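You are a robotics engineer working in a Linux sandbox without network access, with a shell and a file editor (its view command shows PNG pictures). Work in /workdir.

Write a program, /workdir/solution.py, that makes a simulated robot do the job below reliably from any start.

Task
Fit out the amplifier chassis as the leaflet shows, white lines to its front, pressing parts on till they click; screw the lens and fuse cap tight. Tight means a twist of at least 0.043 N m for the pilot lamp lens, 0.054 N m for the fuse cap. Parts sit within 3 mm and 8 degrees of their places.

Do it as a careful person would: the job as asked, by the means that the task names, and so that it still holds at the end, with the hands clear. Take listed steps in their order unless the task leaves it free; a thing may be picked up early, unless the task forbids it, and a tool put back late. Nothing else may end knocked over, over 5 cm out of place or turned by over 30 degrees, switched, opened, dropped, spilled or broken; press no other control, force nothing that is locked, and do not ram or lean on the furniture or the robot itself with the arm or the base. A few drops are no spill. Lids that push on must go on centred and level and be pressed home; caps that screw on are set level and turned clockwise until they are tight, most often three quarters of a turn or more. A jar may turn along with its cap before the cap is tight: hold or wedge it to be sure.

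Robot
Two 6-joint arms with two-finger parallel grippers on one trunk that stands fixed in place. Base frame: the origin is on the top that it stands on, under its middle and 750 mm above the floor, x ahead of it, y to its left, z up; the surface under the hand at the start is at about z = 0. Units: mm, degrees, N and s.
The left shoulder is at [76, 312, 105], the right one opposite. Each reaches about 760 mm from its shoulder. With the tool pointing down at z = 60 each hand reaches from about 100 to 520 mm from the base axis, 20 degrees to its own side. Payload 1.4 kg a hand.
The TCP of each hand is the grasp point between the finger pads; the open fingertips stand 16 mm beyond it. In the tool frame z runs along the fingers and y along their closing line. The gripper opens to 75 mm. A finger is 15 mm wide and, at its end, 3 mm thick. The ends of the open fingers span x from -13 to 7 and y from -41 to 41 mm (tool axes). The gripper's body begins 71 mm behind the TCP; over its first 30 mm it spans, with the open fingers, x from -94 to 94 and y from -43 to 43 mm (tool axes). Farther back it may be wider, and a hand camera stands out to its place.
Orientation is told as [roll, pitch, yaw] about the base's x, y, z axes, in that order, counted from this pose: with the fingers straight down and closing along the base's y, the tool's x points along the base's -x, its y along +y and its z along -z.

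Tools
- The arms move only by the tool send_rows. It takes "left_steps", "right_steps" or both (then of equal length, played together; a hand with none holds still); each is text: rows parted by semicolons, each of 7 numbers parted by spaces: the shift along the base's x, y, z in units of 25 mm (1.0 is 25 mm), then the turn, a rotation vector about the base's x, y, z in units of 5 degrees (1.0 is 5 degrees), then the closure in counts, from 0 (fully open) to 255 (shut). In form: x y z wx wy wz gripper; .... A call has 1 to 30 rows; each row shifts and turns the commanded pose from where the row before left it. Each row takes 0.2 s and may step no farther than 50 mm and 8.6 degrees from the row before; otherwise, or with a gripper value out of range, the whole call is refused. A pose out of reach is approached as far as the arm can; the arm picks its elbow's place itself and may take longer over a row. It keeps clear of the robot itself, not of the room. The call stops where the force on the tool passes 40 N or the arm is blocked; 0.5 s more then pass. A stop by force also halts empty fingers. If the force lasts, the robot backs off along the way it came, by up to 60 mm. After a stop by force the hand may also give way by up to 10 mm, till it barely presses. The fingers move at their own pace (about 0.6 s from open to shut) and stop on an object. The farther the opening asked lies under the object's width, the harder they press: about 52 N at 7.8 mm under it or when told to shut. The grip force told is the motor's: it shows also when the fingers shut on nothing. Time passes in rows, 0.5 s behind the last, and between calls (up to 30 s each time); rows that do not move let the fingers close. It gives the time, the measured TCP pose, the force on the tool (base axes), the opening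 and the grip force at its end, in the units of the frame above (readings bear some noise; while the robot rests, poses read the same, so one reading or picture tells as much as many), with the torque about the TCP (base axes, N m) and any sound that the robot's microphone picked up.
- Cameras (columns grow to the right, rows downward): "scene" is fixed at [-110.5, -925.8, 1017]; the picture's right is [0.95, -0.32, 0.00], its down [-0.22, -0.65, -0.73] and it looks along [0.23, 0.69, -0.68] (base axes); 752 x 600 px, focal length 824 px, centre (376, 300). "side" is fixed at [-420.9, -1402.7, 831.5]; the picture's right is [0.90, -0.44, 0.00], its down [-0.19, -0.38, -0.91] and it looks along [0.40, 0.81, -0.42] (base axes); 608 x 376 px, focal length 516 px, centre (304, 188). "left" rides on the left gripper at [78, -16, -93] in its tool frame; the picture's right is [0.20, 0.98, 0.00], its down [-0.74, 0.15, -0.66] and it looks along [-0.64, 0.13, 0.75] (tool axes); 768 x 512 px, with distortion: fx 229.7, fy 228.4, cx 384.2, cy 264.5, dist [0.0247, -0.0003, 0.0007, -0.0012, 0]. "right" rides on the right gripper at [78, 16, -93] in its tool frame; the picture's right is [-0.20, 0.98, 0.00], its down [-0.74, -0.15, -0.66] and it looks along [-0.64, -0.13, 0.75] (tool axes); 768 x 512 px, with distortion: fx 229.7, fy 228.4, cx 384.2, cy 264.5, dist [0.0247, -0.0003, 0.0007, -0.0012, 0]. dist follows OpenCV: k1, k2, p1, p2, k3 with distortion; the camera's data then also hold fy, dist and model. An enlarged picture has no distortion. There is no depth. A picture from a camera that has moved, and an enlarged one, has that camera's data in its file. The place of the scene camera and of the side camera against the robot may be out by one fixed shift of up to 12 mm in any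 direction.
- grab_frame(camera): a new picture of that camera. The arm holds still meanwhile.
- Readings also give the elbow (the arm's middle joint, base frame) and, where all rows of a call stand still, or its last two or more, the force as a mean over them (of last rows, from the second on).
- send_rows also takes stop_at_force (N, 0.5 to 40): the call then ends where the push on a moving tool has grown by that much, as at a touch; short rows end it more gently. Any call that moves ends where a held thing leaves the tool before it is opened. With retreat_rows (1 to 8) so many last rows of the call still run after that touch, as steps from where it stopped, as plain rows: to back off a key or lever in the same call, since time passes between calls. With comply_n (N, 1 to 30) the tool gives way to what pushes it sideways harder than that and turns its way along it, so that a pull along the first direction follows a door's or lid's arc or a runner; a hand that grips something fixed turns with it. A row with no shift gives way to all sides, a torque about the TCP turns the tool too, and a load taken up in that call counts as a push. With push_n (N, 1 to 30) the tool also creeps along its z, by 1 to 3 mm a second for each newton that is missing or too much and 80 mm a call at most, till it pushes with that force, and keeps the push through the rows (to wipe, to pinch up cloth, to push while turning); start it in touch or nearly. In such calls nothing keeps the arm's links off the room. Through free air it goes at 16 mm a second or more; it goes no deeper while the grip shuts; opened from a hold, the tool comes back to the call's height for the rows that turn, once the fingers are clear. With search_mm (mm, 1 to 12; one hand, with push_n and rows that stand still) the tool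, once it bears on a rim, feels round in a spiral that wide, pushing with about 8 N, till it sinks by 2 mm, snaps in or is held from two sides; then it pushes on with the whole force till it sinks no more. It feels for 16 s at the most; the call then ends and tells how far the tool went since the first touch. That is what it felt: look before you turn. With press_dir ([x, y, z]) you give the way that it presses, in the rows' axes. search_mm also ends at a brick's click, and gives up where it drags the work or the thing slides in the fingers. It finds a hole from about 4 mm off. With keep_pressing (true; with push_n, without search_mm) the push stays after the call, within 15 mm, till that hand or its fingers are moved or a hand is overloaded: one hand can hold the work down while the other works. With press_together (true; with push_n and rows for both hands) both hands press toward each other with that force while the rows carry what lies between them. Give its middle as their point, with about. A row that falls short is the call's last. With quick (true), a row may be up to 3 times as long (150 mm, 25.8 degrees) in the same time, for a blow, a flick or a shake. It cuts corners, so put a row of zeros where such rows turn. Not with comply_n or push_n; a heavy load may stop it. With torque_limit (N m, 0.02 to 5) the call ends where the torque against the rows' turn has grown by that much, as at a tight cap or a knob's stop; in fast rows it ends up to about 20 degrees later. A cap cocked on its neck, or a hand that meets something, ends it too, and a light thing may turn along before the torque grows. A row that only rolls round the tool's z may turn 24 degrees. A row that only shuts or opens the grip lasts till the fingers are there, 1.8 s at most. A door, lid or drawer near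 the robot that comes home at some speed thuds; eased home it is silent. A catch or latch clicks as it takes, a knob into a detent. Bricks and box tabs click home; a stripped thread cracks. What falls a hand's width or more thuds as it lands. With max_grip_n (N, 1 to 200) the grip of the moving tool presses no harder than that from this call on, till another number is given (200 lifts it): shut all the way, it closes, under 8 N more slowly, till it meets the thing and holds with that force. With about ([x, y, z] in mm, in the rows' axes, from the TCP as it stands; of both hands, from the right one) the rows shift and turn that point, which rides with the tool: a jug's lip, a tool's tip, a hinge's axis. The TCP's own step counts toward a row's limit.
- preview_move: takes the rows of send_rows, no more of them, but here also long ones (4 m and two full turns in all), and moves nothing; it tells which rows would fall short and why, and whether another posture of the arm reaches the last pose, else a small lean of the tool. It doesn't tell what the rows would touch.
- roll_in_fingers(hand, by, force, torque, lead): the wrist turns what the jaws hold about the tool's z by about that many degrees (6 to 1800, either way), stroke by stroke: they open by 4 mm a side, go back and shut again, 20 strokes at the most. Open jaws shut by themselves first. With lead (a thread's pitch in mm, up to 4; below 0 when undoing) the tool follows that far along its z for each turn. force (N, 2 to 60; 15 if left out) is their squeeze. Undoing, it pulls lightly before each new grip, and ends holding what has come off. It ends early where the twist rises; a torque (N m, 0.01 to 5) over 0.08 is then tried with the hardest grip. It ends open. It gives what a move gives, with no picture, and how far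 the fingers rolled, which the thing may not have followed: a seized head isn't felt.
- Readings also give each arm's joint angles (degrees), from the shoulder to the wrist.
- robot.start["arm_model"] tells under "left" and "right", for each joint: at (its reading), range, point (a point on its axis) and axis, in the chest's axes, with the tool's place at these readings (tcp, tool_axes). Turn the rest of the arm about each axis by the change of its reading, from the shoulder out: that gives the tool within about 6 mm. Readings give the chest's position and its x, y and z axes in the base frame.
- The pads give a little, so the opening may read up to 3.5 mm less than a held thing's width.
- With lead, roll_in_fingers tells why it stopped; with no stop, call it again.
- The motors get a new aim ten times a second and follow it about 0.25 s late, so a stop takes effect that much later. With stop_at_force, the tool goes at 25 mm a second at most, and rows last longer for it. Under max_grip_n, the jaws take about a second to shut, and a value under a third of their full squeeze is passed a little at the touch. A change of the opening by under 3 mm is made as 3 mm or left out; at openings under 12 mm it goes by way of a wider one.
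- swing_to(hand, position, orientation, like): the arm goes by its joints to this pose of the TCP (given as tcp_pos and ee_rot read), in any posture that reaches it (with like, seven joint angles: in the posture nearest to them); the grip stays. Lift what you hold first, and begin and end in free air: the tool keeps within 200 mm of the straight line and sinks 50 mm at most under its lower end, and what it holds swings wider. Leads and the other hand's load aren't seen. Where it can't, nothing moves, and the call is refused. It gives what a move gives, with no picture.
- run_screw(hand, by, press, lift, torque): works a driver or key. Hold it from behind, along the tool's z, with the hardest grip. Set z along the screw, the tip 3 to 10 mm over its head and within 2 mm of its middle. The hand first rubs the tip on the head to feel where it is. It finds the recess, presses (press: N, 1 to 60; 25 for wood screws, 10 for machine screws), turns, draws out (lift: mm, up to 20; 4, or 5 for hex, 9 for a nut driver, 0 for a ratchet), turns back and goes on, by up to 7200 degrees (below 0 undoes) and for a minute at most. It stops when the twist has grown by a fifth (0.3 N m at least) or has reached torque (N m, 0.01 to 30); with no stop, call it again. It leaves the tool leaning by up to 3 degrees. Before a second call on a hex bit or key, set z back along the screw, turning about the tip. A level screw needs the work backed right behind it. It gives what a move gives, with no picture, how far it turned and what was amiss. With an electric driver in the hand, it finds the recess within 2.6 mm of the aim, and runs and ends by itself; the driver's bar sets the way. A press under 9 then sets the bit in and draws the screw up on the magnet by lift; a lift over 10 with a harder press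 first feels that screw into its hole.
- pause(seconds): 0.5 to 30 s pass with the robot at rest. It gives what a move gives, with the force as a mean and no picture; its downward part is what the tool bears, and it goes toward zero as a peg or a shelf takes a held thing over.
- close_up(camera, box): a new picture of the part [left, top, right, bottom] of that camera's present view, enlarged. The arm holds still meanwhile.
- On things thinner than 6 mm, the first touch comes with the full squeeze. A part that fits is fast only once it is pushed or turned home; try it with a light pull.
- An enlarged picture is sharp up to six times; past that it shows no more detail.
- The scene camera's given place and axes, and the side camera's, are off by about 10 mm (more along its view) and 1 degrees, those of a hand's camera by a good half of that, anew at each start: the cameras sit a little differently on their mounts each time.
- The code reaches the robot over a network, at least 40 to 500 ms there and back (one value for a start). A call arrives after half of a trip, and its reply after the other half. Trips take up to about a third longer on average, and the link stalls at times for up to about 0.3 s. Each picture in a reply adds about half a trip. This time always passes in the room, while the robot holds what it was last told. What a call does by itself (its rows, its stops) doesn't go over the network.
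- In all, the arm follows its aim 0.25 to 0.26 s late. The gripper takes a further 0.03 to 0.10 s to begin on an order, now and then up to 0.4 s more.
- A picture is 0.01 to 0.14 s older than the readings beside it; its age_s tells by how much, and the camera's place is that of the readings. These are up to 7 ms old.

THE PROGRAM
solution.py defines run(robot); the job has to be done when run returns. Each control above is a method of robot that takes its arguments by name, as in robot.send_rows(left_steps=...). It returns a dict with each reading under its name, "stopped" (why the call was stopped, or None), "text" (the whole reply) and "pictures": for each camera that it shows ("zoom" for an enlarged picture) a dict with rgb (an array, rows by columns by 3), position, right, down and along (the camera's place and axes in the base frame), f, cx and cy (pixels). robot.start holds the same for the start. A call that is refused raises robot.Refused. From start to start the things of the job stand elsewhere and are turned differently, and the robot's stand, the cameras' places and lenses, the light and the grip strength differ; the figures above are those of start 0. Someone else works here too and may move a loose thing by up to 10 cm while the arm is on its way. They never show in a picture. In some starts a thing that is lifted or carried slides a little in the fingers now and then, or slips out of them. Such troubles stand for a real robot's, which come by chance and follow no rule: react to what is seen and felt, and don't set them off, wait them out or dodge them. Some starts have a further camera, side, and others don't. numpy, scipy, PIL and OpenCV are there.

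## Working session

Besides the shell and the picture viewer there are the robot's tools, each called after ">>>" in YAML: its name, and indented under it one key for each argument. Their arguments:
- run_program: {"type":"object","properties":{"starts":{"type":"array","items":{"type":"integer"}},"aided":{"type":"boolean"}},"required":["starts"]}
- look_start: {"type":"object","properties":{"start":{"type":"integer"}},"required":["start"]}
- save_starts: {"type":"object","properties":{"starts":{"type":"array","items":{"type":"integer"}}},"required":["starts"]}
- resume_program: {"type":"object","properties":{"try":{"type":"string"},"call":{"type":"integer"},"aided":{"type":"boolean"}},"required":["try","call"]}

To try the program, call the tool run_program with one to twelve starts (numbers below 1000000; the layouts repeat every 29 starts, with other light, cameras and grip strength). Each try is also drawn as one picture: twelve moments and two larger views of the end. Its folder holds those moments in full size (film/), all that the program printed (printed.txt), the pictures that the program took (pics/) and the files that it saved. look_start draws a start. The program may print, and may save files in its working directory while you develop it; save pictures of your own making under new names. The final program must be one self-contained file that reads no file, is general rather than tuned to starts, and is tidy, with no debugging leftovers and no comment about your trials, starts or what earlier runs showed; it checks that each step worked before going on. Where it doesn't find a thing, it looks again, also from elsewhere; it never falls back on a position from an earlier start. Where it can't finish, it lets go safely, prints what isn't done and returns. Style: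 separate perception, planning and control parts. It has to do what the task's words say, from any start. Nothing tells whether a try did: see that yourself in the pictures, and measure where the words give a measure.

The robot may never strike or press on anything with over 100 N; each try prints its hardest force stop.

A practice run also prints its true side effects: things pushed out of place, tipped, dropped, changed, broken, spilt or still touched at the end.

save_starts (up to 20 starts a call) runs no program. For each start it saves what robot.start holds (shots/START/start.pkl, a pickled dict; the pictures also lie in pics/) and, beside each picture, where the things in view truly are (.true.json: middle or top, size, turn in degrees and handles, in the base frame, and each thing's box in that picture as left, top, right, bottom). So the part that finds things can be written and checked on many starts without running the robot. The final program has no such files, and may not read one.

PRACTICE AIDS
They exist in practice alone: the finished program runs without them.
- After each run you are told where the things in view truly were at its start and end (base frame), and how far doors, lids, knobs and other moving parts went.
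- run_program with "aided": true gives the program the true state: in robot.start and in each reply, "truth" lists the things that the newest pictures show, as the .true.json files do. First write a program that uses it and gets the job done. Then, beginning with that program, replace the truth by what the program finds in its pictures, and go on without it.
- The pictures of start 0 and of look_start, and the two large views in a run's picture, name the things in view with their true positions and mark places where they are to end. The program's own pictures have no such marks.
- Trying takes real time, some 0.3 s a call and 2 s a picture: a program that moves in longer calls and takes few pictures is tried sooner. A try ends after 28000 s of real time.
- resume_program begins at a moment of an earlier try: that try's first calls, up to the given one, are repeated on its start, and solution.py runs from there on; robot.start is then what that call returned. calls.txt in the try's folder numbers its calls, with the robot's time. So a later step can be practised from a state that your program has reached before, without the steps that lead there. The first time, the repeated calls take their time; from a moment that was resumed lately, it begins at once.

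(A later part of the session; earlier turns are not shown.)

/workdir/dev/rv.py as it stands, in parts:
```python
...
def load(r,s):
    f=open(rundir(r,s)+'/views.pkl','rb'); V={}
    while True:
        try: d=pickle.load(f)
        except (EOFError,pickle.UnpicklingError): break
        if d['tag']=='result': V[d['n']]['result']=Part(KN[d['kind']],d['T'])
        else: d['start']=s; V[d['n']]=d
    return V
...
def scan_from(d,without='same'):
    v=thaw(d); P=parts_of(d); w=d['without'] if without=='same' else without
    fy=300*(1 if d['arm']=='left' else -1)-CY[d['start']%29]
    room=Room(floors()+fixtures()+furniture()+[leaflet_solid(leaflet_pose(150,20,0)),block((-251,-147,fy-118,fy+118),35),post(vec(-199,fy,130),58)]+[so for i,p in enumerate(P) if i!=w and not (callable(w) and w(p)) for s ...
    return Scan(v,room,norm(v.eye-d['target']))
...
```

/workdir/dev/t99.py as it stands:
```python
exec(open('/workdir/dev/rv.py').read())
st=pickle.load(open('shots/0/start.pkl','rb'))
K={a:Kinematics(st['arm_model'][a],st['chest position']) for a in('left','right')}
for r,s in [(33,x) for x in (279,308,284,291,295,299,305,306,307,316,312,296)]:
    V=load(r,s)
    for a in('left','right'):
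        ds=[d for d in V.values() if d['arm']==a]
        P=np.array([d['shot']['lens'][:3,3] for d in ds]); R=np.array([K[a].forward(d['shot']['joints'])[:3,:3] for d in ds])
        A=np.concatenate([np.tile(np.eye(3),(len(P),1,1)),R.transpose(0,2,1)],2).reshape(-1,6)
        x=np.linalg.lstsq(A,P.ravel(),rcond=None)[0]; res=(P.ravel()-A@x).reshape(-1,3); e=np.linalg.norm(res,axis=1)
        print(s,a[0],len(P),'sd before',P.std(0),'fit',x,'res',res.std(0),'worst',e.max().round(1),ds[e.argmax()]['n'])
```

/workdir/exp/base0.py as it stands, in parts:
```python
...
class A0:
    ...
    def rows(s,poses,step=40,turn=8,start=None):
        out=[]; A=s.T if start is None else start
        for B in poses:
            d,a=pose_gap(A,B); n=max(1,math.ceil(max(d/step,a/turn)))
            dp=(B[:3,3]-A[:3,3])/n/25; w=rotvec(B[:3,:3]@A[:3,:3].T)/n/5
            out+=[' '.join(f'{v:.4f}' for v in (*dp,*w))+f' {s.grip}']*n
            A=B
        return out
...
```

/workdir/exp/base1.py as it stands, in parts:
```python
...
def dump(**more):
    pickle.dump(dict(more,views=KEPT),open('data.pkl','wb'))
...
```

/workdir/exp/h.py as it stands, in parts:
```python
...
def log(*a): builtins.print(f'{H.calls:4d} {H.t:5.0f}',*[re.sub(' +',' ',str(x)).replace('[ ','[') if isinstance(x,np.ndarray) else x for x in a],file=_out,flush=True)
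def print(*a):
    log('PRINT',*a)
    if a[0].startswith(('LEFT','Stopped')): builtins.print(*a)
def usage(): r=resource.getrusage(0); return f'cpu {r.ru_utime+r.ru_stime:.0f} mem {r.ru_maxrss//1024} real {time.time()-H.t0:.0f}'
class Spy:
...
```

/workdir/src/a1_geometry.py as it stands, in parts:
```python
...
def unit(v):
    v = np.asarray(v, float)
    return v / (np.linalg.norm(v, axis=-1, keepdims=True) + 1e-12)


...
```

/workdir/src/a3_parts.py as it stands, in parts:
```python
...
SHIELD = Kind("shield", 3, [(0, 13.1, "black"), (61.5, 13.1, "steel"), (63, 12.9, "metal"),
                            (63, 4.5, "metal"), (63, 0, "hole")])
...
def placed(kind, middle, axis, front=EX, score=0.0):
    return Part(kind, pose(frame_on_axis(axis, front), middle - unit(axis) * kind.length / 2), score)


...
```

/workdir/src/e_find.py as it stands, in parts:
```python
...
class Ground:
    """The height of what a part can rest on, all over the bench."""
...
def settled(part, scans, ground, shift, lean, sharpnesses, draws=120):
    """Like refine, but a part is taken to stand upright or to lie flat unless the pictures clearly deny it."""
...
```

View /workdir/v/a.png

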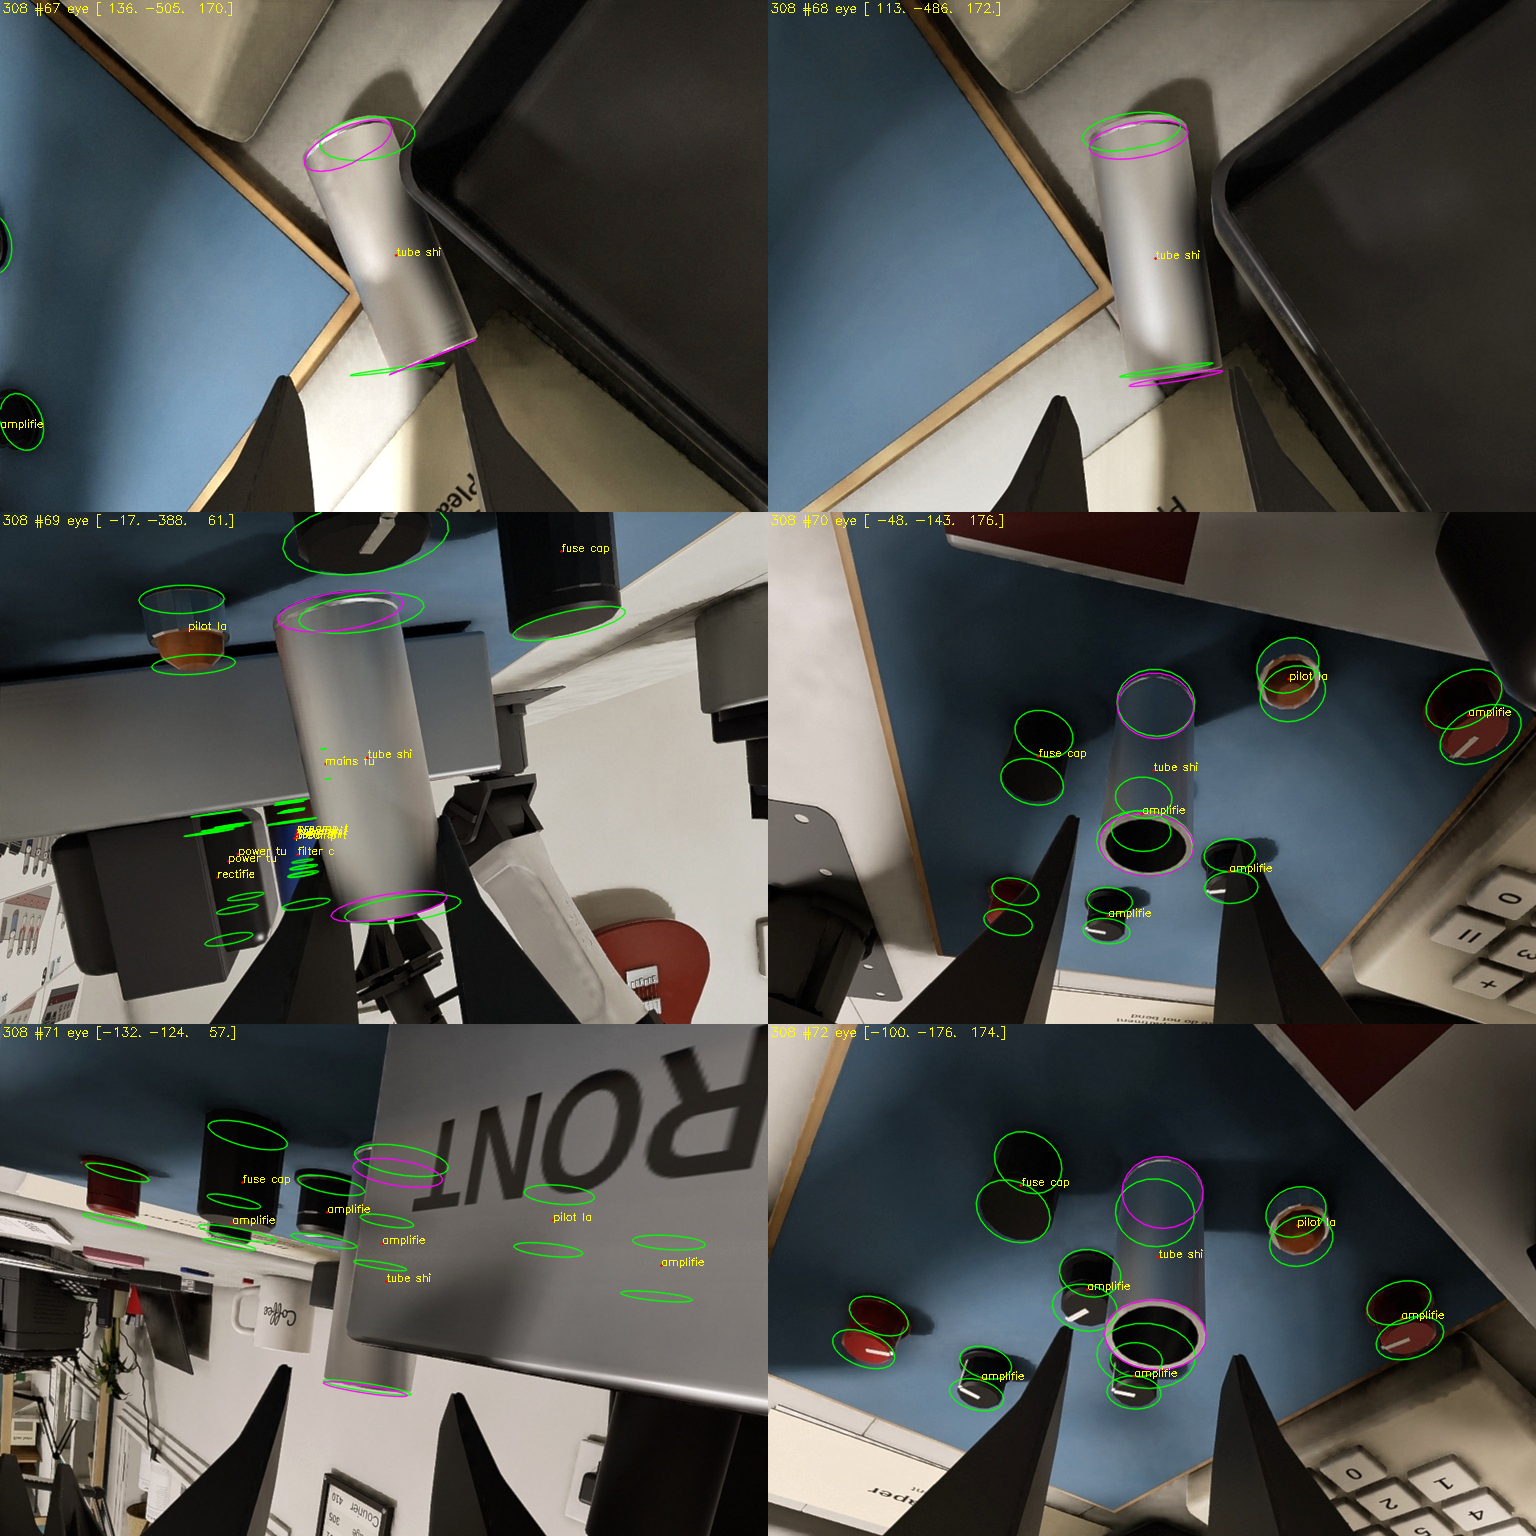

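```bash
cd /workdir; awk '$1>=545 && $1<=640' runs/033_start308/log.txt | cut -c1-180 | grep -v glide | head -50; cat src/d_scan.py; grep -n "SHIELD\|class Kind" -A3 src/a3_parts.py | head -70
```

```text
 547   975   again #90 unplaced cam0.0 True moved 1.7 like 0.79 shield [ -32.3 -263.9 39.7] t180.0 | err [ 0.7 -1.9 -1.3] t180
 551   981   grip moved [0.6 -1.6 2.2] foot[-32.3 -263.9 71.2] t180.0 F[-1.1 0.5 -0.4] Mz0.01 gap24.4 g53 aim[0.2 1.5 -1.4]
 552   984   taken foot[-28.9 -265.5 92.3] t179.7 F[0.3 -0.7 -0.9] Mz0.02 gap24.4 g53 aim[0.8 0.9 4.3]
 554   994    > stopped in row 7 (left hand): the held thing left the tool; the commanded pose is now the measured one
 555   995 PRINT shield: the shield has left the fingers
 555   995  SEARCH shield [-77.3 370.6 44.2]
 558   997  searched True ['shield [-37.8 353.5 21.7] t90.0 | err [0.2 0.5 0.7] t90']
 559  1000    get_clear right [-0.2 -0.6 0.7]
 559  1000  TAKE left park c23.7 [-37.8 353.5 21.7] t90 lean57 h45 gap26 tool33>57 to [-65. 370. 9.] t0
 562  1006   again #92 cam0.4 True moved 0.2 like 1.48 shield [-37.9 353.5 21.9] t90.0 | err [0.1 0.5 0.9] t90
 566  1012   grip moved [0.5 -0.1 -0.4] foot[-12.5 334.8 21.9] t90.0 F[0. 0.3 -0.4] Mz0.01 gap25.2 g53 aim[-0.7 0.4 1. ]
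 567  1015   taken foot[-11.2 339. 43.8] t90.1 F[0.5 0. 0.5] Mz-0.04 gap25.2 g53 aim[-1.2 0.9 3.6]
 570  1021   inhand #93 unplaced cam0.0  by [-1.6 2.4 -3.3] like 0.95 shield [-66.1 370.1 53.6] t0.1 | err [0.9 0.1 0.6] t0
 573  1025   touch_down None
 575  1028   release foot[-64.9 371.1 9.8] t0.3 F[0.2 0. -1.2] Mz-0.01 gap25.2 g53 aim[0.1 -0.9 -0.7] moved [-0.5 0.3 -0.2]
 576  1030  TAKE left SEAT c5.8 [-65. 371. 41.3] t0 lean12 h51 gap26 tool12>12 to [-3. 61. 59.5] t0
 579  1034   again #94 cam0.5 True moved 1.5 like 1.00 shield [-66.2 370.6 40.4] t0.0 | err [ 0.8 0.6 -0.6] t0
 583  1040   grip moved [-0.5 0.1 -0.1] foot[-66.2 370.6 8.9] t0.0 F[-0.8 -0.3 1. ] Mz-0.05 gap24.1 g53 aim[1.1 -0.6 0.6]
 584  1042   taken foot[-67.5 370. 31.1] t0.5 F[-1.2 0.2 -1. ] Mz-0.02 gap24.1 g53 aim[1.1 0.6 2.8]
 587  1048   inhand #95 cam0.3  by [0.4 -0.9 0.7] like 0.50 shield [ -0.9 60.2 157.5] t0.8 | err [ 0.1 -0.8 0.5] t1
 590  1053   slip_past True
 592  1063     rub 1.5 foot[-2.7 61.5 62.4] t0.5 F[0.7 -0.8 1.5] Mz0.06 gap23.9 g52 aim[-3.8 0.2 -2.3]
 592  1063   slip_past True
 593  1065   press 12 foot[-3.1 60.6 60.6] t0.4 F[-0.6 0.3 10.2] Mz-0.02 gap23.9 g53 aim[-7.4 1.6 -13.2] 
 594  1066   press 20 foot[-3. 60.7 60.3] t0.2 F[-0.4 -0.1 19.3] Mz0.00 gap23.9 g53 aim[-12.8 2.5 -24.4] 
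 595  1067   press 28 foot[-5.2 60.4 56.7] t0.6 F[-0.5 0.3 22.7] Mz-0.02 gap23.9 g53 aim[-16.8 4.1 -30.6] 
 596  1069    > heard: snap
 596  1069   press 35 foot[-5.6 60.4 55.4] t0.8 F[-0.4 1.4 34.7] Mz-0.08 gap23.9 g53 aim[-22.5 5.5 -40.6] CLICK
 598  1072   release foot[-2.6 60.7 59.6] t0.5 F[-0.5 0.8 -4.1] Mz0.01 gap23.9 g53 aim[-0.1 0. -0.1] moved [-0.6 -0.1 0.1]
 601  1074   inplace #96 cam0.4 True like 0.77 shield [-3. 61. 91.] t0.0 | err [0. 0. 0.] t0
 601  1074 SEAT fuse holder fuse cpu 135 mem 337 real 2139
 601  1074  TAKE left SEAT c7.8 [-42. 247. 25.] t0 lean0 h38 gap6 tool0>0 to [-59. -160. 59.] t0
 602  1082    travel off 5.2/0.7 8s [23.1 -6.2 124.1 65.4 -1.1 28. ] [23.4 -6.2 125. 65.2 -1.4 28.1]
 604  1082   inplace #97 cam0.7 True like 0.60 fuse [-42. 247. 25.] t0.0 | err [0. 0. 0.] t0
 604  1082   again #97 cam0.7 True moved 0.0 like 0.60 fuse [-42. 247. 25.] t0.0 | err [0. 0. 0.] t0
 608  1087   grip moved [0.2 -1.1 0. ] foot[-42. 247. 9.] t0.0 F[0.6 0.2 0.2] Mz0.00 gap5.0 g53 aim[0.4 0.8 0.6]
 609  1089   taken foot[-42.3 244.8 31.3] t0.3 F[-0.5 1.1 -1. ] Mz-0.01 gap5.0 g53 aim[0.2 1.2 2.7]
 613  1100   inhand #98 cam0.4  by [-0.5 2. 0.5] like 0.31 fuse [ -60. -156.5 104.1] t0.2 | err [ 0. -0.5 0.1] t0
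 617  1112     rub 1.5 foot[-57.9 -159.6 68.7] t1.0 F[-0.8 0.7 -0.5] Mz0.00 gap5.0 g53 aim[0.6 3.7 -0.9]
 617  1112   slip_past True
 620  1115   touch_down None
 621  1116   release foot[-58.4 -160.7 58.7] t0.1 F[0.2 -0.8 1.8] Mz0.00 gap5.0 g53 aim[-0.6 0.6 -0.4] moved [-2.9 2.3 0.3]
 624  1118   inplace #99 cam0.4 True like 0.44 fuse [ -59. -160. 75.] t0.0 | err [0. 0. 0.] t0
 624  1118 SEAT pilot lamp pilot lamp lens cpu 138 mem 337 real 2209
 624  1118  TAKE right SEAT c22.9 [4.2 -237.9 17.8] t0 lean0 h18 gap19 tool0>0 to [-59. -95. 59.5] t0
 628  1129   again #100 cam0.3 True moved 2.6 like 0.60 pilot lam [ 4.7 -239.1 15.6] t0.0 | err [ 0.7 -1.1 -1.4] t0
 633  1136     settle 1.7/0.1 > 1.4/0.0 in 2
 634  1138   grip moved [0.7 0.4 -0.2] foot[4.7 -239.1 8.1] t0.0 F[0. -0.3 5.5] Mz0.00 gap18.3 g14 aim[-0.2 -0.4 -1.1]
 635  1139   taken foot[4.4 -240.6 26.5] t0.4 F[-0.3 -0.5 -0.1] Mz0.03 gap18.3 g14 aim[0.5 1.5 6.5]
 635  1139   sweep (80, -16)


# ======================================================================================
# Perception: how well a part in a given pose explains a picture
# ======================================================================================

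# Mean and spread of warmth (log red/blue), greenness and log brightness; then the share of
# places where what lies behind or round it shows instead.
COLOURS = {
    "mat": ((-0.33, 0.04, 4.3), (0.09, 0.04, 0.7), 0), "table": ((0.16, 0.03, 4.8), (0.11, 0.04, 0.65), 0),
    "wood": ((0.62, 0.08, 4.4), (0.2, 0.05, 0.7), 0), "strip": ((0.9, -0.4, 3.8), (0.3, 0.15, 0.6), 0),
    "steel": ((0.05, 0.02, 4.6), (0.13, 0.04, 0.65), 0.3), "metal": ((0.1, 0.02, 4.9), (0.12, 0.04, 0.5), 0.1),
    "black": ((0.12, 0.02, 3.4), (0.11, 0.05, 0.4), 0.03), "hole": ((0.0, 0.02, 3.1), (0.2, 0.05, 0.5), 0.2),
    "anode": ((0.06, 0.02, 4.3), (0.11, 0.04, 0.4), 0.05), "mica": ((0.12, 0.02, 4.8), (0.13, 0.04, 0.45), 0.2),
    "mirror": ((0.1, 0.02, 4.3), (0.25, 0.05, 0.7), 0.4), "pins": ((0.1, 0.02, 4.2), (0.15, 0.05, 0.6), 0.4),
    "red": ((1.25, -0.55, 3.9), (0.3, 0.16, 0.5), 0.02), "blue": ((-1.05, -0.2, 4.1), (0.3, 0.1, 0.55), 0.02),
    "amber": ((1.35, 0.08, 4.3), (0.35, 0.12, 0.5), 0.02), "cream": ((0.27, 0.04, 4.9), (0.12, 0.04, 0.5), 0.05),
    "glass": ((0.08, 0.02, 4.6), (0.15, 0.04, 0.5), 0.4)}
MATERIALS = list(COLOURS)


class Probes:
    """Points on a kind of part, in axes that turn with the viewer: x toward it, z along the part.

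    Patches tell the colour that is to be expected, edges a line along their tangent. Their weights,
    area and length as seen, are tabled by the angle between the part's axis and the viewer."""

    STEP = 5.0

    def __init__(self, kind):
        self.heights = np.array([0.0] + [h + 1e-3 * i for i, (h, _, _) in enumerate(kind.outline)])
        self.radii = np.array([0.0] + [r for _, r, _ in kind.outline])
        angles = np.radians(np.arange(0, 181, self.STEP))
        self.ways = np.column_stack([np.sin(angles), 0 * angles, np.cos(angles)])
        patches, edges = [], []
        corners = [(0.0, 0.0, None)] + kind.outline
        for (h0, r0, _), (h1, r1, material) in zip(corners[:-1], corners[1:]):
            length = math.hypot(h1 - h0, r1 - r0)
            count = math.ceil(length / 7)
            for t in (np.arange(count) + 0.5) / count:
                h, r = h0 + t * (h1 - h0), r0 + t * (r1 - r0)
                for u in map(level, range(18, 360, 36)):
                    normal = (u * (h1 - h0) - EZ * (r1 - r0)) / length
                    patches.append((r * u + h * EZ, normal, 0.63 * r * length / count, MATERIALS.index(material)))
            edges += self._sides(h0, r0, h1, r1, 1.0, {"pins": (1, 0.5, 0), "glass": ()}.get(material, (1,)))
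            if r1 > 0 and material not in ("pins", "glass") and length > 1.5:
                edges += self._rim(h1, r1, 1.0)
        if kind.glass:
            low, high, r = kind.glass
            edges += self._sides(low, r, high, r, 0.6, (1,)) + self._rim(low, r, 0.4)
        points, normals, areas, materials = map(np.array, zip(*patches))
        weights = np.maximum(self.ways @ normals.T, 0) * areas * self._visible(points)
        used = weights.max(0) > 1
        self.patches, self.patch_weights, self.materials = self._padded(points[used]), weights[:, used].astype(np.float32), materials[used]
        points, tangents, lengths = map(np.array, zip(*edges))
        weights = np.sqrt(1.0001 - (self.ways @ tangents.T) ** 2) * lengths * self._visible(points)
        self.edges, self.edge_weights, self.tangents = self._padded(points), weights.astype(np.float32), tangents.astype(np.float32)

    @staticmethod
    def _padded(points):
        return np.column_stack([points, np.ones(len(points))]).astype(np.float32)

    @staticmethod
    def _rim(h, r, strength):
        count = 8 if r < 7 else 14
        return [(r * u + h * EZ, cross(EZ, u), strength * 2 * math.pi * r / count) for u in map(level, np.arange(count) * 360 / count)]

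    @staticmethod
    def _sides(h0, r0, h1, r1, strength, shares):
        if h1 - h0 < 2 or r0 - r1 > h1 - h0:
            return []
        count = math.ceil((h1 - h0) / 6)
        outs = {(math.sqrt(1 - s * s), sign * s, 0) for s in shares for sign in (1, -1)}
        return [((r0 + t * (r1 - r0)) * vec(*u) + (h0 + t * (h1 - h0)) * EZ, unit((r1 - r0) * vec(*u) + (h1 - h0) * EZ), strength * (h1 - h0) / count)
                for t in (np.arange(count) + 0.5) / count for u in sorted(outs)]

    def _visible(self, points):
        steps = np.geomspace(0.6, 90, 50)[:, None, None]
        seen = []
        for way in self.ways:
            p = points + steps * way
            seen.append(np.all(np.hypot(p[..., 0], p[..., 1]) > np.interp(p[..., 2], self.heights, self.radii, -1, -1) - 0.3, 0))
        return np.array(seen)


probes_of = functools.lru_cache(maxsize=None)(Probes)


def thin_edges(view):
    """One pixel wide edges, as the cosine and sine of twice their direction, fading where they are weak."""
    smooth = np.log(view.blurred(1.1) + 14.0)
    gx, gy = (cv2.Sobel(smooth, -1, dx, 1 - dx, scale=0.125) for dx in (1, 0))
    mean = np.full((1, 3), 1 / 3, np.float32)
    a, b = cv2.transform(gy * gy - gx * gx, mean), cv2.transform(-2 * gx * gy, mean)
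    power = np.hypot(a, b) + 1e-9
    nx, ny = cv2.polarToCart(None, cv2.phase(-a, -b) / 2)
    x, y = np.meshgrid(np.arange(view.width, dtype=np.float32), np.arange(view.height, dtype=np.float32))
    beside = np.maximum(*[cv2.remap(power, x + s * nx, y + s * ny, cv2.INTER_LINEAR) for s in (1, -1)])
    strength = (power > beside) * np.clip(np.log(power / 0.012 ** 2) / 3.2, 0, 1) / power
    return a * strength, b * strength


class Scan:
    """A picture made ready for finding parts at about a distance, against the room that is known."""

    CELL = 4
    BLURS = (2.4, 1.0, 0.4)

    def __init__(self, view, room, distance):
        self.view, self.scale = view, view.f[0] / distance
        self.size = (view.width // self.CELL, view.height // self.CELL)
        grid = (np.stack(np.meshgrid(*map(np.arange, self.size)), -1).reshape(-1, 2) + 0.5) * self.CELL
        solid, depth = (a.reshape(self.size[::-1]) for a in room.cast(view.eye, view.rays(grid)))
        self.behind = np.array([MATERIALS.index(s.material) if s.material in COLOURS else -1 for s in room.solids])[solid]
        self.depth = depth.astype(np.float32)
        self.free = np.pad(np.ones(np.subtract(self.size[::-1], 2), np.float32), 1)
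        self.cover(view.hand, 0.8)
        self.colour_maps = self._colour_maps()
        self.edge_maps = self._edge_maps()

    def cover(self, balls, spare=0.0):
        """Leaves out what these balls (x, y, z, radius) hide."""
        view = self.view
        c = apply(inv(view.T), balls[:, :3])
        for centre, ahead, radius in zip(view.pixels_of(c), c, balls[:, 3]):
            if ahead[2] > 0.5 * norm(ahead) > radius:
                size = (radius + spare) * view.f[0] * norm(ahead) / ahead[2] ** 2
                cv2.circle(self.free, tuple(int(v) for v in centre / self.CELL), round(size / self.CELL), 0, -1)

    def _colour_maps(self):
        """For each material, how much better it explains each place than the room behind does."""
        r, g, b = np.log(cv2.resize(self.view.rgb, self.size, interpolation=cv2.INTER_AREA).astype(np.float32) + 8).transpose(2, 0, 1)
        colour = np.stack([r - b, g - (r + b) / 2, (r + g + b) / 3], -1)
        mat = (self.behind == 0) & (self.free > 0) & (colour[..., 0] < -0.12)
        if mat.sum() > 500:
            colour[..., :2] -= np.clip(np.median(colour[mat], 0) - COLOURS["mat"][0], -0.12, 0.12)[:2]
        odds = np.array([(1 + np.sum(((colour - np.float32(mean)) / np.float32(spread)) ** 2, -1) / 5) ** -4 / np.prod(spread)
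                         for mean, spread, _ in COLOURS.values()])
        room = np.take_along_axis(odds, np.maximum(self.behind, 0)[None], 0)[0]
        room = np.where(self.behind < 0, 0.5 * odds[MATERIALS.index("table")] + 0.3 * odds[MATERIALS.index("black")] + 6, room) + 0.5
        shares = np.float32([share for _, _, share in COLOURS.values()])[:, None, None]
        return (np.clip(np.log((1 - shares) * (odds + 0.5) / room + shares), -2.5, 2.5) * self.free).astype(np.float32).reshape(-1, self.size[0])

    def _edge_maps(self):
        free = cv2.resize(self.free, (self.view.width, self.view.height))
        a, b = thin_edges(self.view)
        thin, maps = cv2.merge([a * free, b * free]), []
        for blur in self.BLURS:
            sigma = max(0.9, blur * self.scale)
            shrink = 2 ** int(min(2, math.log2(max(1, sigma / 1.2))))
            small = cv2.resize(thin, None, fx=1 / shrink, fy=1 / shrink, interpolation=cv2.INTER_AREA)
            field = cv2.GaussianBlur(small, (0, 0), sigma / shrink) * (2.5 * sigma)
            field /= np.maximum(1, np.hypot(field[..., :1], field[..., 1:]) ** 0.7)
            maps.append((shrink, field))
        return maps

    def _look(self, points, frames, slack=6.0):
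        """The pixels of probes, their own directions, and whether nothing known hides them by more than slack."""
        c = points @ frames
        n = c[..., :2] / np.maximum(c[..., 2:], 5)
        pixels = n * np.float32(self.view.f) + np.float32(self.view.centre)
        cells = np.clip(pixels / self.CELL - 0.5, 0, np.float32(self.size) - 1)
        reach = c[..., 2] * np.sqrt(1 + n[..., 0] ** 2 + n[..., 1] ** 2)
        seen = cv2.remap(self.free, cells, None, cv2.INTER_NEAREST) * (cv2.remap(self.depth, cells, None, cv2.INTER_NEAREST) > reach - slack)
        return pixels, cells, n, seen

    def worth(self, spots):
        """How well the picture shows what is round each spot; zero if it does not."""
        seen = self.whiteness(spots[:, None] + 25 * np.array([EX, -EX, EY, -EY, 0 * EX]))[1]
        return seen[:, 4] * seen.mean(1) ** 3 * unit(self.view.eye - spots)[:, 2] / np.linalg.norm(self.view.eye - spots, axis=1)

    def evidence(self, kind, middles, axes, sharpness):
        """For many poses of a part: how much the picture speaks for each, and the share of its surface
        and the length of its edges that are in sight."""
        probes, view = probes_of(kind), self.view
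        toward = unit(view.eye - middles)
        row = np.rint(np.degrees(np.arccos(np.clip(np.sum(axes * toward, 1), -1, 1))) / probes.STEP).astype(int)
        side = unit(np.cross(axes, toward + 1e-6 * EX))
        frames = np.float32(np.stack([np.cross(side, axes), side, axes, middles - axes * kind.length / 2 - view.eye], 1) @ view.T[:3, :3])
        slack = min(6.0, 0.7 * kind.radius)
        _, cells, _, seen = self._look(probes.patches, frames, slack)
        cells[..., 1] += probes.materials * self.size[1]
        weights = probes.patch_weights[row]
        colours = np.sum(cv2.remap(self.colour_maps, cells, None, cv2.INTER_LINEAR) * seen * weights, 1)
        shown = np.sum(seen * weights, 1) / weights.sum(1)
        pixels, _, n, seen = self._look(probes.edges, frames, slack)
        t = probes.tangents @ frames[:, :3]
        dx, dy = t[..., 0] - n[..., 0] * t[..., 2], t[..., 1] - n[..., 1] * t[..., 2]
        shrink, field = self.edge_maps[sharpness]
        found = cv2.remap(field, pixels / shrink - 0.5, None, cv2.INTER_LINEAR)
        along = (found[..., 0] * (dx * dx - dy * dy) + found[..., 1] * 2 * dx * dy) / (dx * dx + dy * dy + 1e-6)
        lengths = seen * probes.edge_weights[row]
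        lines = np.sum((along - (0.3, 0.22, 0.15)[sharpness]) * lengths, 1)
        return lines + (0.08, 0.06, 0.03)[sharpness] * max(1.0, 9 / kind.radius) * colours, shown, lengths.sum(1)

    def whiteness(self, points):
        """The logarithm of the weakest colour at points, and whether they are in sight."""
        local = np.float32(apply(inv(self.view.T), points.reshape(len(points), -1, 3)))
        pixels, _, _, seen = self._look(local, np.eye(3, dtype=np.float32))
        white = np.log(self.view.sample(pixels, self.view.rgb).min(-1) + 10.0)
        return white.reshape(points.shape[:-1]), seen.reshape(points.shape[:-1])
9:class Kind:
10-    """outline: (height, radius, material) corners from the middle of the foot round to the middle of the top.
11-
12-    glass: the clear bulb's ends and radius.
--
53:SHIELD = Kind("shield", 3, [(0, 13.1, "black"), (61.5, 13.1, "steel"), (63, 12.9, "metal"),
54-                            (63, 4.5, "metal"), (63, 0, "hole")])
55-FUSE = Kind("fuse", 1, [(0, 3.1, "mirror"), (7, 3.1, "mirror"), (25, 3, "cream"), (32, 3.1, "mirror"), (32, 0, "mirror")])
56-LENS = Kind("pilot lamp lens", 1, [(0, 9.6, "mirror"), (8, 9.6, "mirror"), (8, 7.6, "metal"), (12.2, 6.4, "amber"),
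--
61:KINDS = [POWER, RECTIFIER, CAPACITOR, PREAMP, SHIELD, FUSE, LENS, CAP, BLACK_KNOB, RED_KNOB]
62-
63-
64-class Part:
--
141:            + [Seat(f"preamp tube {i + 1}", SHIELD, p, 116, [112, 67.2], 59.5, pressed=True) for i, p in enumerate(NOVAL_SOCKETS)]
142-            + [Seat("fuse holder", FUSE, FUSE_HOLDER, 79, [79], 59),
143-               Seat("pilot lamp", LENS, PILOT_STUD, 68, [68], 59.5, lead=1.0),
144-               Seat("fuse holder", CAP, FUSE_HOLDER, 91, [79], 70.5, lead=1.5)]
```

```bash
cd /workdir; cat > dev/t100.py <<'EOF'
exec(open('/workdir/dev/rv.py').read())
import glob,os
g=Ground(); rows=[]
for dname in sorted(glob.glob('runs/03[0-3]_start*')):
    r,s=int(dname[5:8]),int(dname.split('start')[-1])
    if not os.path.exists(dname+'/log.txt'): continue
    L=open(dname+'/log.txt').read()
    ms=re.findall(r'again #(\d+).*? True .*? like ([\d.]+) shield .*? t([\d.]+) \| err .*? t(\d+)',L)
    ms=[m for m in ms if float(m[2])>30 or int(m[3])>30 or np.random.rand()<0.15]
    if not ms: continue
    V=load(r,s)
    for n,like,t,tt in ms:
        d=V[int(n)]; sc=scan_from(d); p=d['result']
        a=settled(placed(SHIELD,p.middle,p.axis),[sc],g,1.2,2,(1,),50); b=settled(placed(SHIELD,p.middle,-p.axis),[sc],g,1.2,2,(1,),50)
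        c=float(unit(sc.view.eye-p.middle)@p.axis)
        rows.append((r,s,int(n),float(t),int(tt),c,a.score-b.score,float(like)))
pickle.dump(rows,open('v/t100.pkl','wb'))
print('standing: (cos to eye, margin for the true way)')
print(sorted((round(abs(x[5]),2),round(x[6]*(1 if abs(x[3]-x[4])<30 else -1))) for x in rows if abs(x[4]-90)>60))
print('lying: (cos, margin for the result)')
print(sorted((round(x[5],2),round(x[6])) for x in rows if abs(x[4]-90)<=60))
EOF
timeout 550 python dev/t100.py
```

```text
standing: (cos to eye, margin for the true way)
[(0.04, 16), (0.05, 8), (0.06, -7), (0.07, -5), (0.08, -12), (0.08, -4), (0.09, -49), (0.09, -4), (0.1, -62), (0.1, -59), (0.1, -56), (0.1, -10), (0.11, -57), (0.11, -50), (0.11, -45), (0.11, -39), (0.11, -8), (0.12, -41), (0.74, 18), (0.74, 66), (0.75, 15), (0.75, 17), (0.75, 18), (0.75, 23), (0.75, 25), (0.75, 60), (0.76, 17), (0.76, 21), (0.76, 21), (0.76, 23), (0.76, 23), (0.76, 27), (0.76, 29), (0.76, 70), (0.76, 73), (0.76, 102), (0.77, 19), (0.77, 21), (0.77, 21), (0.77, 25), (0.77, 26), (0.77, 28), (0.77, 47), (0.77, 56), (0.78, 29), (0.78, 47), (0.79, 49), (0.85, 82), (0.86, -6), (0.86, 74), (0.86, 75), (0.87, 37), (0.87, 38), (0.88, 38), (0.88, 42), (0.88, 46), (0.88, 46), (0.88, 75), (0.88, 96), (0.89, 38), (0.89, 44), (0.89, 44), (0.89, 52), (0.89, 84), (0.9, 59), (0.95, 86)]
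lying: (cos, margin for the result)
[(-0.96, 8), (-0.89, 2), (-0.87, 24), (-0.74, 6), (-0.73, 7), (-0.66, -2), (-0.56, 14), (-0.54, 27), (-0.53, 12), (-0.53, 14), (-0.51, 8), (-0.5, 20), (-0.49, 8), (-0.49, 13), (-0.48, 23), (-0.27, 3), (-0.22, 2), (-0.22, 3), (-0.21, 4), (-0.21, 11), (-0.21, 13), (-0.21, 16), (-0.2, 7), (-0.2, 8), (-0.19, 1), (-0.19, 6), (-0.18, 4), (-0.17, -2), (-0.17, 3), (-0.17, 5), (-0.17, 10), (-0.14, -1), (-0.13, 2), (-0.12, 2), (-0.11, -3), (-0.11, 0), (-0.09, 3), (-0.06, 7), (-0.06, 9), (-0.05, 11), (0.03, 17), (0.05, 27), (0.06, -5), (0.07, 20), (0.07, 31), (0.1, 21), (0.1, 22), (0.1, 30), (0.1, 31), (0.11, 11), (0.11, 34), (0.12, 23), (0.12, 24), (0.12, 25), (0.12, 25), (0.12, 27), (0.12, 28), (0.12, 28), (0.13, 15), (0.13, 22), (0.14, 9), (0.14, 12), (0.14, 21), (0.15, 26), (0.15, 26), (0.15, 28), (0.16, 19), (0.16, 22), (0.16, 26), (0.17, 6), (0.17, 15), (0.17, 28), (0.18, -1), (0.18, 0), (0.18, 10), (0.18, 27), (0.18, 53), (0.19, 1), (0.19, 2), (0.19, 23), (0.19, 23), (0.19, 40), (0.21, 1), (0.21, 18), (0.22, 34), (0.23, 27), (0.25, 12), (0.25, 13), (0.26, 12), (0.38, 34), (0.4, 7), (0.43, 6), (0.44, 17), (0.46, 11), (0.46, 23), (0.48, 8), (0.48, 11), (0.48, 18), (0.48, 46), (0.49, 18), (0.49, 19), (0.5, 16), (0.51, 18), (0.51, 20), (0.51, 23), (0.51, 43), (0.52, 43), (0.54, 17), (0.8, 32), (0.85, 34), (0.89, 28), (0.9, 36), (0.9, 58), (0.92, 32), (0.93, 27), (0.93, 48), (0.93, 52), (0.95, 78), (0.97, 93), (0.99, 114)]
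```

```bash
cd /workdir; timeout 300 python dev/t99.py | cut -c1-170; sed -n 1,60p src/a1_geometry.py | head -90; cat dev/lib.py | head -30
```

```text
279 l 96 sd before [1.21 1.3  0.42] fit [ 77.47 -16.06 -93.34  -1.31  -1.21  -1.13] res [0.2  0.26 0.2 ] worst 1.0 83
279 r 36 sd before [0.84 0.79 0.3 ] fit [ 77.44  16.06 -93.31  -1.2   -0.13   0.91] res [0.29 0.23 0.24] worst 1.1 104
308 l 99 sd before [1.19 1.   0.71] fit [ 77.47 -16.04 -93.45  -1.25   1.1   -1.17] res [0.23 0.2  0.19] worst 0.9 3
308 r 31 sd before [0.9  0.86 0.4 ] fit [ 77.55  15.93 -93.51  -0.17   1.23   0.71] res [0.23 0.19 0.17] worst 0.6 100
284 l 101 sd before [0.8  0.83 0.31] fit [ 77.45 -16.09 -93.56   1.07   0.71  -0.99] res [0.31 0.27 0.23] worst 1.3 7
284 r 34 sd before [0.84 0.45 0.66] fit [ 77.51  16.09 -93.63   0.84  -0.04   0.25] res [0.59 0.21 0.63] worst 4.6 124
291 l 84 sd before [0.93 1.16 0.36] fit [ 77.51 -16.03 -93.53   1.49   0.55  -1.19] res [0.3  0.28 0.23] worst 1.3 29
291 r 18 sd before [0.74 0.73 0.43] fit [ 77.27  16.02 -93.04   1.04  -0.37   0.87] res [0.24 0.17 0.19] worst 0.6 90
295 l 97 sd before [0.84 0.84 0.34] fit [ 77.44 -16.07 -93.44   0.21  -1.07  -0.76] res [0.28 0.26 0.3 ] worst 1.9 97
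295 r 20 sd before [0.47 0.45 0.28] fit [ 77.42  16.03 -93.36  -0.39  -0.65   0.47] res [0.17 0.23 0.29] worst 1.0 112
299 l 110 sd before [0.72 0.8  0.28] fit [ 77.5  -16.04 -93.45   0.49   0.96  -0.77] res [0.2  0.18 0.24] worst 1.1 64
299 r 19 sd before [0.62 0.68 0.32] fit [ 77.49  16.06 -93.46   0.77   0.4    0.5 ] res [0.34 0.26 0.2 ] worst 1.1 12
305 l 93 sd before [0.95 0.87 0.34] fit [ 77.45 -16.06 -93.33   1.22   0.58  -0.84] res [0.24 0.2  0.23] worst 0.9 40
305 r 35 sd before [0.67 0.69 0.33] fit [ 77.5   16.05 -93.29   0.83  -0.19   0.75] res [0.23 0.29 0.21] worst 1.1 120
306 l 77 sd before [0.83 0.96 0.28] fit [ 77.49 -16.09 -93.47   1.17  -0.78  -1.06] res [0.24 0.19 0.21] worst 0.8 35
306 r 44 sd before [0.61 0.6  0.21] fit [ 77.42  16.08 -93.69   0.24  -0.97   0.4 ] res [0.21 0.2  0.12] worst 0.6 118
307 l 80 sd before [1.17 1.27 0.41] fit [ 77.5  -16.09 -93.3   -0.16  -1.77  -1.09] res [0.28 0.22 0.25] worst 1.2 22
307 r 32 sd before [0.72 0.78 0.29] fit [ 77.43  16.09 -93.55  -0.87  -0.82   0.76] res [0.25 0.24 0.22] worst 1.0 64
316 l 80 sd before [1.08 1.15 0.43] fit [ 77.45 -16.1  -93.41   1.76  -0.3   -1.17] res [0.21 0.29 0.25] worst 1.1 80
316 r 30 sd before [0.87 0.69 0.31] fit [ 77.39  16.03 -93.34   0.8   -0.92   0.93] res [0.19 0.26 0.16] worst 1.0 14
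312 l 87 sd before [0.73 0.86 0.28] fit [ 77.46 -16.1  -93.18   0.77   0.83  -0.6 ] res [0.25 0.21 0.22] worst 1.0 22
312 r 17 sd before [0.65 0.55 0.24] fit [ 77.49  16.13 -93.53   0.87   0.1    0.5 ] res [0.32 0.17 0.15] worst 0.7 12
296 l 83 sd before [1.12 1.01 0.37] fit [ 77.49 -16.08 -93.4    0.32  -1.48  -1.03] res [0.24 0.22 0.22] worst 1.0 51
296 r 15 sd before [0.48 0.75 0.24] fit [ 77.4   15.92 -93.23  -0.49  -0.95   1.  ] res [0.14 0.28 0.18] worst 0.6 14
import functools
import itertools
import math
import re

import cv2
import numpy as np
from scipy import ndimage
from scipy.spatial.transform import Rotation

# ======================================================================================
# Geometry. Lengths are in mm, angles in degrees; a pose is a 4 x 4 matrix.
# ======================================================================================

EX, EY, EZ = np.eye(3)
TOOL_DOWN = np.diag([-1.0, 1.0, -1.0])


def vec(*values):
    return np.array(values, float)


def unit(v):
    v = np.asarray(v, float)
    return v / (np.linalg.norm(v, axis=-1, keepdims=True) + 1e-12)


def norm(v):
    return float(np.linalg.norm(v))


def cross(a, b):
    return vec(a[1] * b[2] - a[2] * b[1], a[2] * b[0] - a[0] * b[2], a[0] * b[1] - a[1] * b[0])


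def wrap(angle):
    return (angle + 180.0) % 360.0 - 180.0


def heading(v):
    return math.degrees(math.atan2(v[1], v[0]))


def level(angle):
    """The horizontal unit vector with this heading."""
    return vec(math.cos(math.radians(angle)), math.sin(math.radians(angle)), 0.0)


def angle_between(a, b):
    return math.degrees(math.acos(np.clip(unit(a) @ unit(b), -1.0, 1.0)))


def rot(rotation_vector):
    return cv2.Rodrigues(np.radians(np.asarray(rotation_vector, float)))[0]


def rotvec(R):
    return Rotation.from_matrix(R[:3, :3]).as_rotvec(degrees=True)


import pickle,sys,glob,json,os,time
for _f in sorted(glob.glob('/workdir/src/*.py')): exec(compile(open(_f).read(),_f,'exec'))
sys.path.insert(0,'/workdir/dev')
from mont import mont
np.set_printoptions(precision=2,suppress=True,linewidth=170)
def loadlog(d):
    L=pickle.load(open(d+'/log.pkl','rb'))
    return L
def getview(d,i,L=None):
    L=L or loadlog(d); p=dict(L[i]); p['rgb']=cv2.imread(f'{d}/p{i:03d}.jpg')[...,::-1]; v=View(p); v.meta=L[i]; return v
def picview(d,name):
    p=json.load(open(f'{d}/pics/{name}.json')); p['rgb']=cv2.imread(f'{d}/pics/{name}.png')[...,::-1]; return View(p)
def rectify(v,z,x0,x1,y0,y1,s=2,grid=50):
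    X,Y=np.meshgrid(np.arange(x1,x0,-1/s),np.arange(y1,y0,-1/s),indexing='ij')
    px=v.project(np.stack([X,Y,np.full_like(X,z)],-1)); im=v.sample(px,v.rgb); im[~v.inside(px,0)]=0
    im=np.ascontiguousarray(im[...,::-1]).astype(np.uint8)
    if grid:
        for x in range(-1000,1000,grid):
            if x0<x<x1: r=int((x1-x)*s); im[r,::4]=(0,255,255); cv2.putText(im,str(x),(0,r-2),0,0.35,(0,255,255))
            if y0<x<y1: c=int((y1-x)*s); im[::4,c]=(0,255,255); cv2.putText(im,str(x),(c+1,im.shape[0]-3),0,0.35,(0,255,255))
    return im
def bgr(v): return np.ascontiguousarray(v.rgb[...,::-1]).astype(np.uint8)
def dots(im,px,c=(0,255,0),s=1):
    for p in np.asarray(px).reshape(-1,2):
        if np.all(np.abs(p)<5000): cv2.circle(im,(int((p[0]*s-0.5)*8),int((p[1]*s-0.5)*8)),6,c,-1,cv2.LINE_AA,3)
def thaw(d):
    v=View.__new__(View); v.__dict__.update({k:x for k,x in d.items() if k!='jpg'})
    v.rgb=cv2.imdecode(d['jpg'],1)[...,::-1].copy()
    s=Shot.__new__(Shot); s.__dict__.update(d['shot']); v.shot=s; return v
def data(d):
```

```bash
cd /workdir; sed -n 60,217p src/a1_geometry.py; ls runs/033_start308 | head; tail -5 runs/033_start308/calls.txt | cut -c1-200
```

```text
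def align(a, b):
    """The smallest rotation that takes direction a to direction b."""
    axis = cross(unit(a), unit(b))
    return rot(unit(axis) * angle_between(a, b))


def pose(R=np.eye(3), p=(0.0, 0.0, 0.0)):
    T = np.eye(4)
    T[:3, :3], T[:3, 3] = R, p
    return T


def inv(T):
    return pose(T[:3, :3].T, -T[:3, :3].T @ T[:3, 3])


def apply(T, points):
    return np.asarray(points, float) @ T[:3, :3].T + T[:3, 3]


def shifted(T, shift):
    return pose(T[:3, :3], T[:3, 3] + shift)


def turned(T, rotation_vector, about):
    R = rot(rotation_vector)
    return pose(R @ T[:3, :3], about + R @ (T[:3, 3] - about))


def blend(A, B, share):
    R = rot(share * rotvec(B[:3, :3] @ A[:3, :3].T)) @ A[:3, :3]
    return pose(R, A[:3, 3] + share * (B[:3, 3] - A[:3, 3]))


def pose_gap(A, B):
    """The distance and the angle between two poses."""
    return norm(A[:3, 3] - B[:3, 3]), norm(rotvec(A[:3, :3] @ B[:3, :3].T))


def frame_on_axis(axis, front=EX):
    """A rotation whose z is the axis and whose x lies toward front."""
    z = unit(axis)
    if abs(z @ unit(front)) > 0.99:
        front = EY if abs(z[1]) < 0.9 else EZ
    y = unit(cross(z, front))
    return np.column_stack([cross(y, z), y, z])


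# ======================================================================================
# Arm kinematics. The joints are swing, shoulder, elbow, wrist pitch, wrist yaw and roll,
# all with the right arm's signs and with the wrist yaw counted from straight.
# ======================================================================================


class Kinematics:
    SHOULDER_OUT = 20.0
    UPPER_ARM = 264.0
    FOREARM = 252.24
    FOREARM_BEND = 13.76
    WRIST = 74.0
    INWARD_SWING = 86.0  # farther in, the forearm meets the mast
    HAND = vec(44.0, 0.0, 166.3)
    HAND_WEIGHT_AT = vec(-35.0, 0.0, -95.0)
    STIFFNESS = vec(80, 80, 80, 10, 10, 10)  # N m a radian

    def __init__(self, model, chest):
        self.sign = model["axis"][0][2]
        self.sign_of_side = 1 if model["point"][0][1] > 0 else -1
        self.base = vec(*model["point"][0][:2], 0.0) + vec(0.0, 0.0, chest[2])
        ends = np.array([self.from_reading([r[k] for r in model["range"]]) for k in (0, 1)])
        self.low, self.high = ends.min(0), ends.max(0)
        self.low[2] = self.FOREARM_BEND + 10
        (self.low if self.sign_of_side > 0 else self.high)[0] = -self.sign_of_side * self.INWARD_SWING

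    def from_reading(self, a):
        s = self.sign
        return vec(s * a[0], a[1], a[3], a[4], s * (a[5] - 90.0), s * a[6])

    def chain(self, q):
        """The shoulder, elbow, wrist and hand root as points, and the tool's pose."""
        out = level(q[0])
        side = vec(-out[1], out[0], 0.0)

        def way(pitch):
            return out * math.sin(math.radians(pitch)) + EZ * math.cos(math.radians(pitch))

        shoulder = self.base + self.SHOULDER_OUT * out
        elbow = shoulder + self.UPPER_ARM * way(q[1])
        wrist = elbow + self.FOREARM * way(q[1] + q[2] - self.FOREARM_BEND)
        z = way(q[1] + q[2] + q[3])
        root = wrist + self.WRIST * z
        R = np.column_stack([cross(side, z), side, z]) @ rot(EX * q[4]) @ rot(EZ * q[5])
        return np.array([shoulder, elbow, wrist, root]), pose(R, root + R @ self.HAND)

    def forward(self, q):
        return self.chain(q)[1]

    def wrist_points(self, q):
        """For one posture or many: points in the tool frame along the wrist and along the motor that stands out from it."""
        yaw, roll = np.moveaxis(np.radians(q[..., 4:]), -1, 0)
        out = np.stack([-np.cos(roll), np.sin(roll), 0 * roll], -1)
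        back = -self.WRIST * np.stack([np.sin(yaw) * np.sin(roll), np.sin(yaw) * np.cos(roll), np.cos(yaw)], -1)
        return np.stack([38 * out, 72 * out, back / 2, back], -2) - self.HAND

    def levers(self, q, point, way=EZ):
        """The lever that a force along a way, at a point of the tool, has about each joint."""
        (shoulder, elbow, wrist, root), T = self.chain(q)
        side = level(q[0] + 90.0)
        axes = np.array([EZ, side, side, side, cross(side, unit(root - wrist)), T[:3, 2]])
        arms = apply(T, point) - np.array([shoulder, shoulder, elbow, wrist, root, root])
        return np.cross(axes, arms) @ way

    def loads(self, q):
        """How hard the hand's weight turns each joint, as its lever in units of 100 mm."""
        return -self.levers(q, self.HAND_WEIGHT_AT) / 100.0

    def pressing(self, q, point, force, outward=0.0):
        """The joints to aim for, so that a point of the tool that is stopped at q presses down, and outward by a share of that."""
        return q - np.degrees(force * self.levers(q, point, EZ - outward * level(q[0])) / 1000.0 / self.STIFFNESS)

    def inverse(self, T):
        """The joints for one tool pose or many, whatever their limits; not a number out of reach."""
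        x, y, z = np.moveaxis(T[..., :3, 3] - T[..., :3, :3] @ self.HAND - self.base, -1, 0)
        swing = np.arctan2(y, x)
        cos, sin = np.cos(swing)[..., None], np.sin(swing)[..., None]
        out, side, up = T[..., 0, :3] * cos + T[..., 1, :3] * sin, T[..., 1, :3] * cos - T[..., 0, :3] * sin, T[..., 2, :3]
        yaw = -np.arcsin(np.clip(side[..., 2], -1, 1))
        pitch = np.arctan2(out[..., 2], up[..., 2]) % (2 * math.pi)
        r = np.hypot(x, y) - self.WRIST * np.sin(pitch) - self.SHOULDER_OUT
        h = z - self.WRIST * np.cos(pitch)
        a, b = self.UPPER_ARM, self.FOREARM
        c = (r * r + h * h - a * a - b * b) / (2 * a * b)
        bend = np.arccos(np.where(np.abs(c) > 0.99, np.nan, c))
        shoulder = np.arctan2(r, h) - np.arctan2(b * np.sin(bend), a + b * c)
        elbow = bend + math.radians(self.FOREARM_BEND)
        across = out * np.cos(pitch)[..., None] - up * np.sin(pitch)[..., None]
        roll = np.arctan2(-across[..., 1], across[..., 0])
        return np.degrees(np.stack([swing, shoulder, elbow, pitch - shoulder - elbow, yaw, roll], -1))

    def folding_margin(self, q):
        """About how much farther the arm can fold before its hand or its camera meets the upper arm."""
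        _, _, elbow, pitch, yaw, roll = np.moveaxis(np.radians(q), -1, 0)
        x, y, z = self.HAND + (75, -18 * self.sign_of_side, -118)
        x, y = x * np.cos(roll) - y * np.sin(roll), x * np.sin(roll) + y * np.cos(roll)
        y, z = y * np.cos(yaw) - z * np.sin(yaw), y * np.sin(yaw) + z * np.cos(yaw)
        camera = self.FOREARM * np.exp(1j * (elbow - math.radians(self.FOREARM_BEND))) + (self.WRIST + z + 1j * x) * np.exp(1j * (elbow + pitch))
        apart = np.sqrt(np.maximum(camera.real, 0) ** 2 + camera.imag ** 2 + y * y)
        return np.minimum(190 - np.degrees(elbow + 0.72 * pitch), (apart - 62) / 3.5)

    def margin(self, q):
        """How far the joints stay from their limits."""
        return np.nan_to_num(np.minimum(np.minimum(q - self.low, self.high - q).min(-1), self.folding_margin(q)), nan=-99.0)


def pose_from_reading(position, roll_pitch_yaw):
    R = Rotation.from_euler("xyz", roll_pitch_yaw, degrees=True).as_matrix()
    return pose(R @ TOOL_DOWN, position)
calls.txt
ck_105.pkl
ck_167.pkl
ck_192.pkl
ck_219.pkl
ck_261.pkl
ck_312.pkl
ck_369.pkl
ck_415.pkl
ck_458.pkl
993 1839.0 s send_rows
994 1840.7 s send_rows
995 1841.0 s grab_frame
996 1841.5 s close_up
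997 1847.6 s send_rows
```

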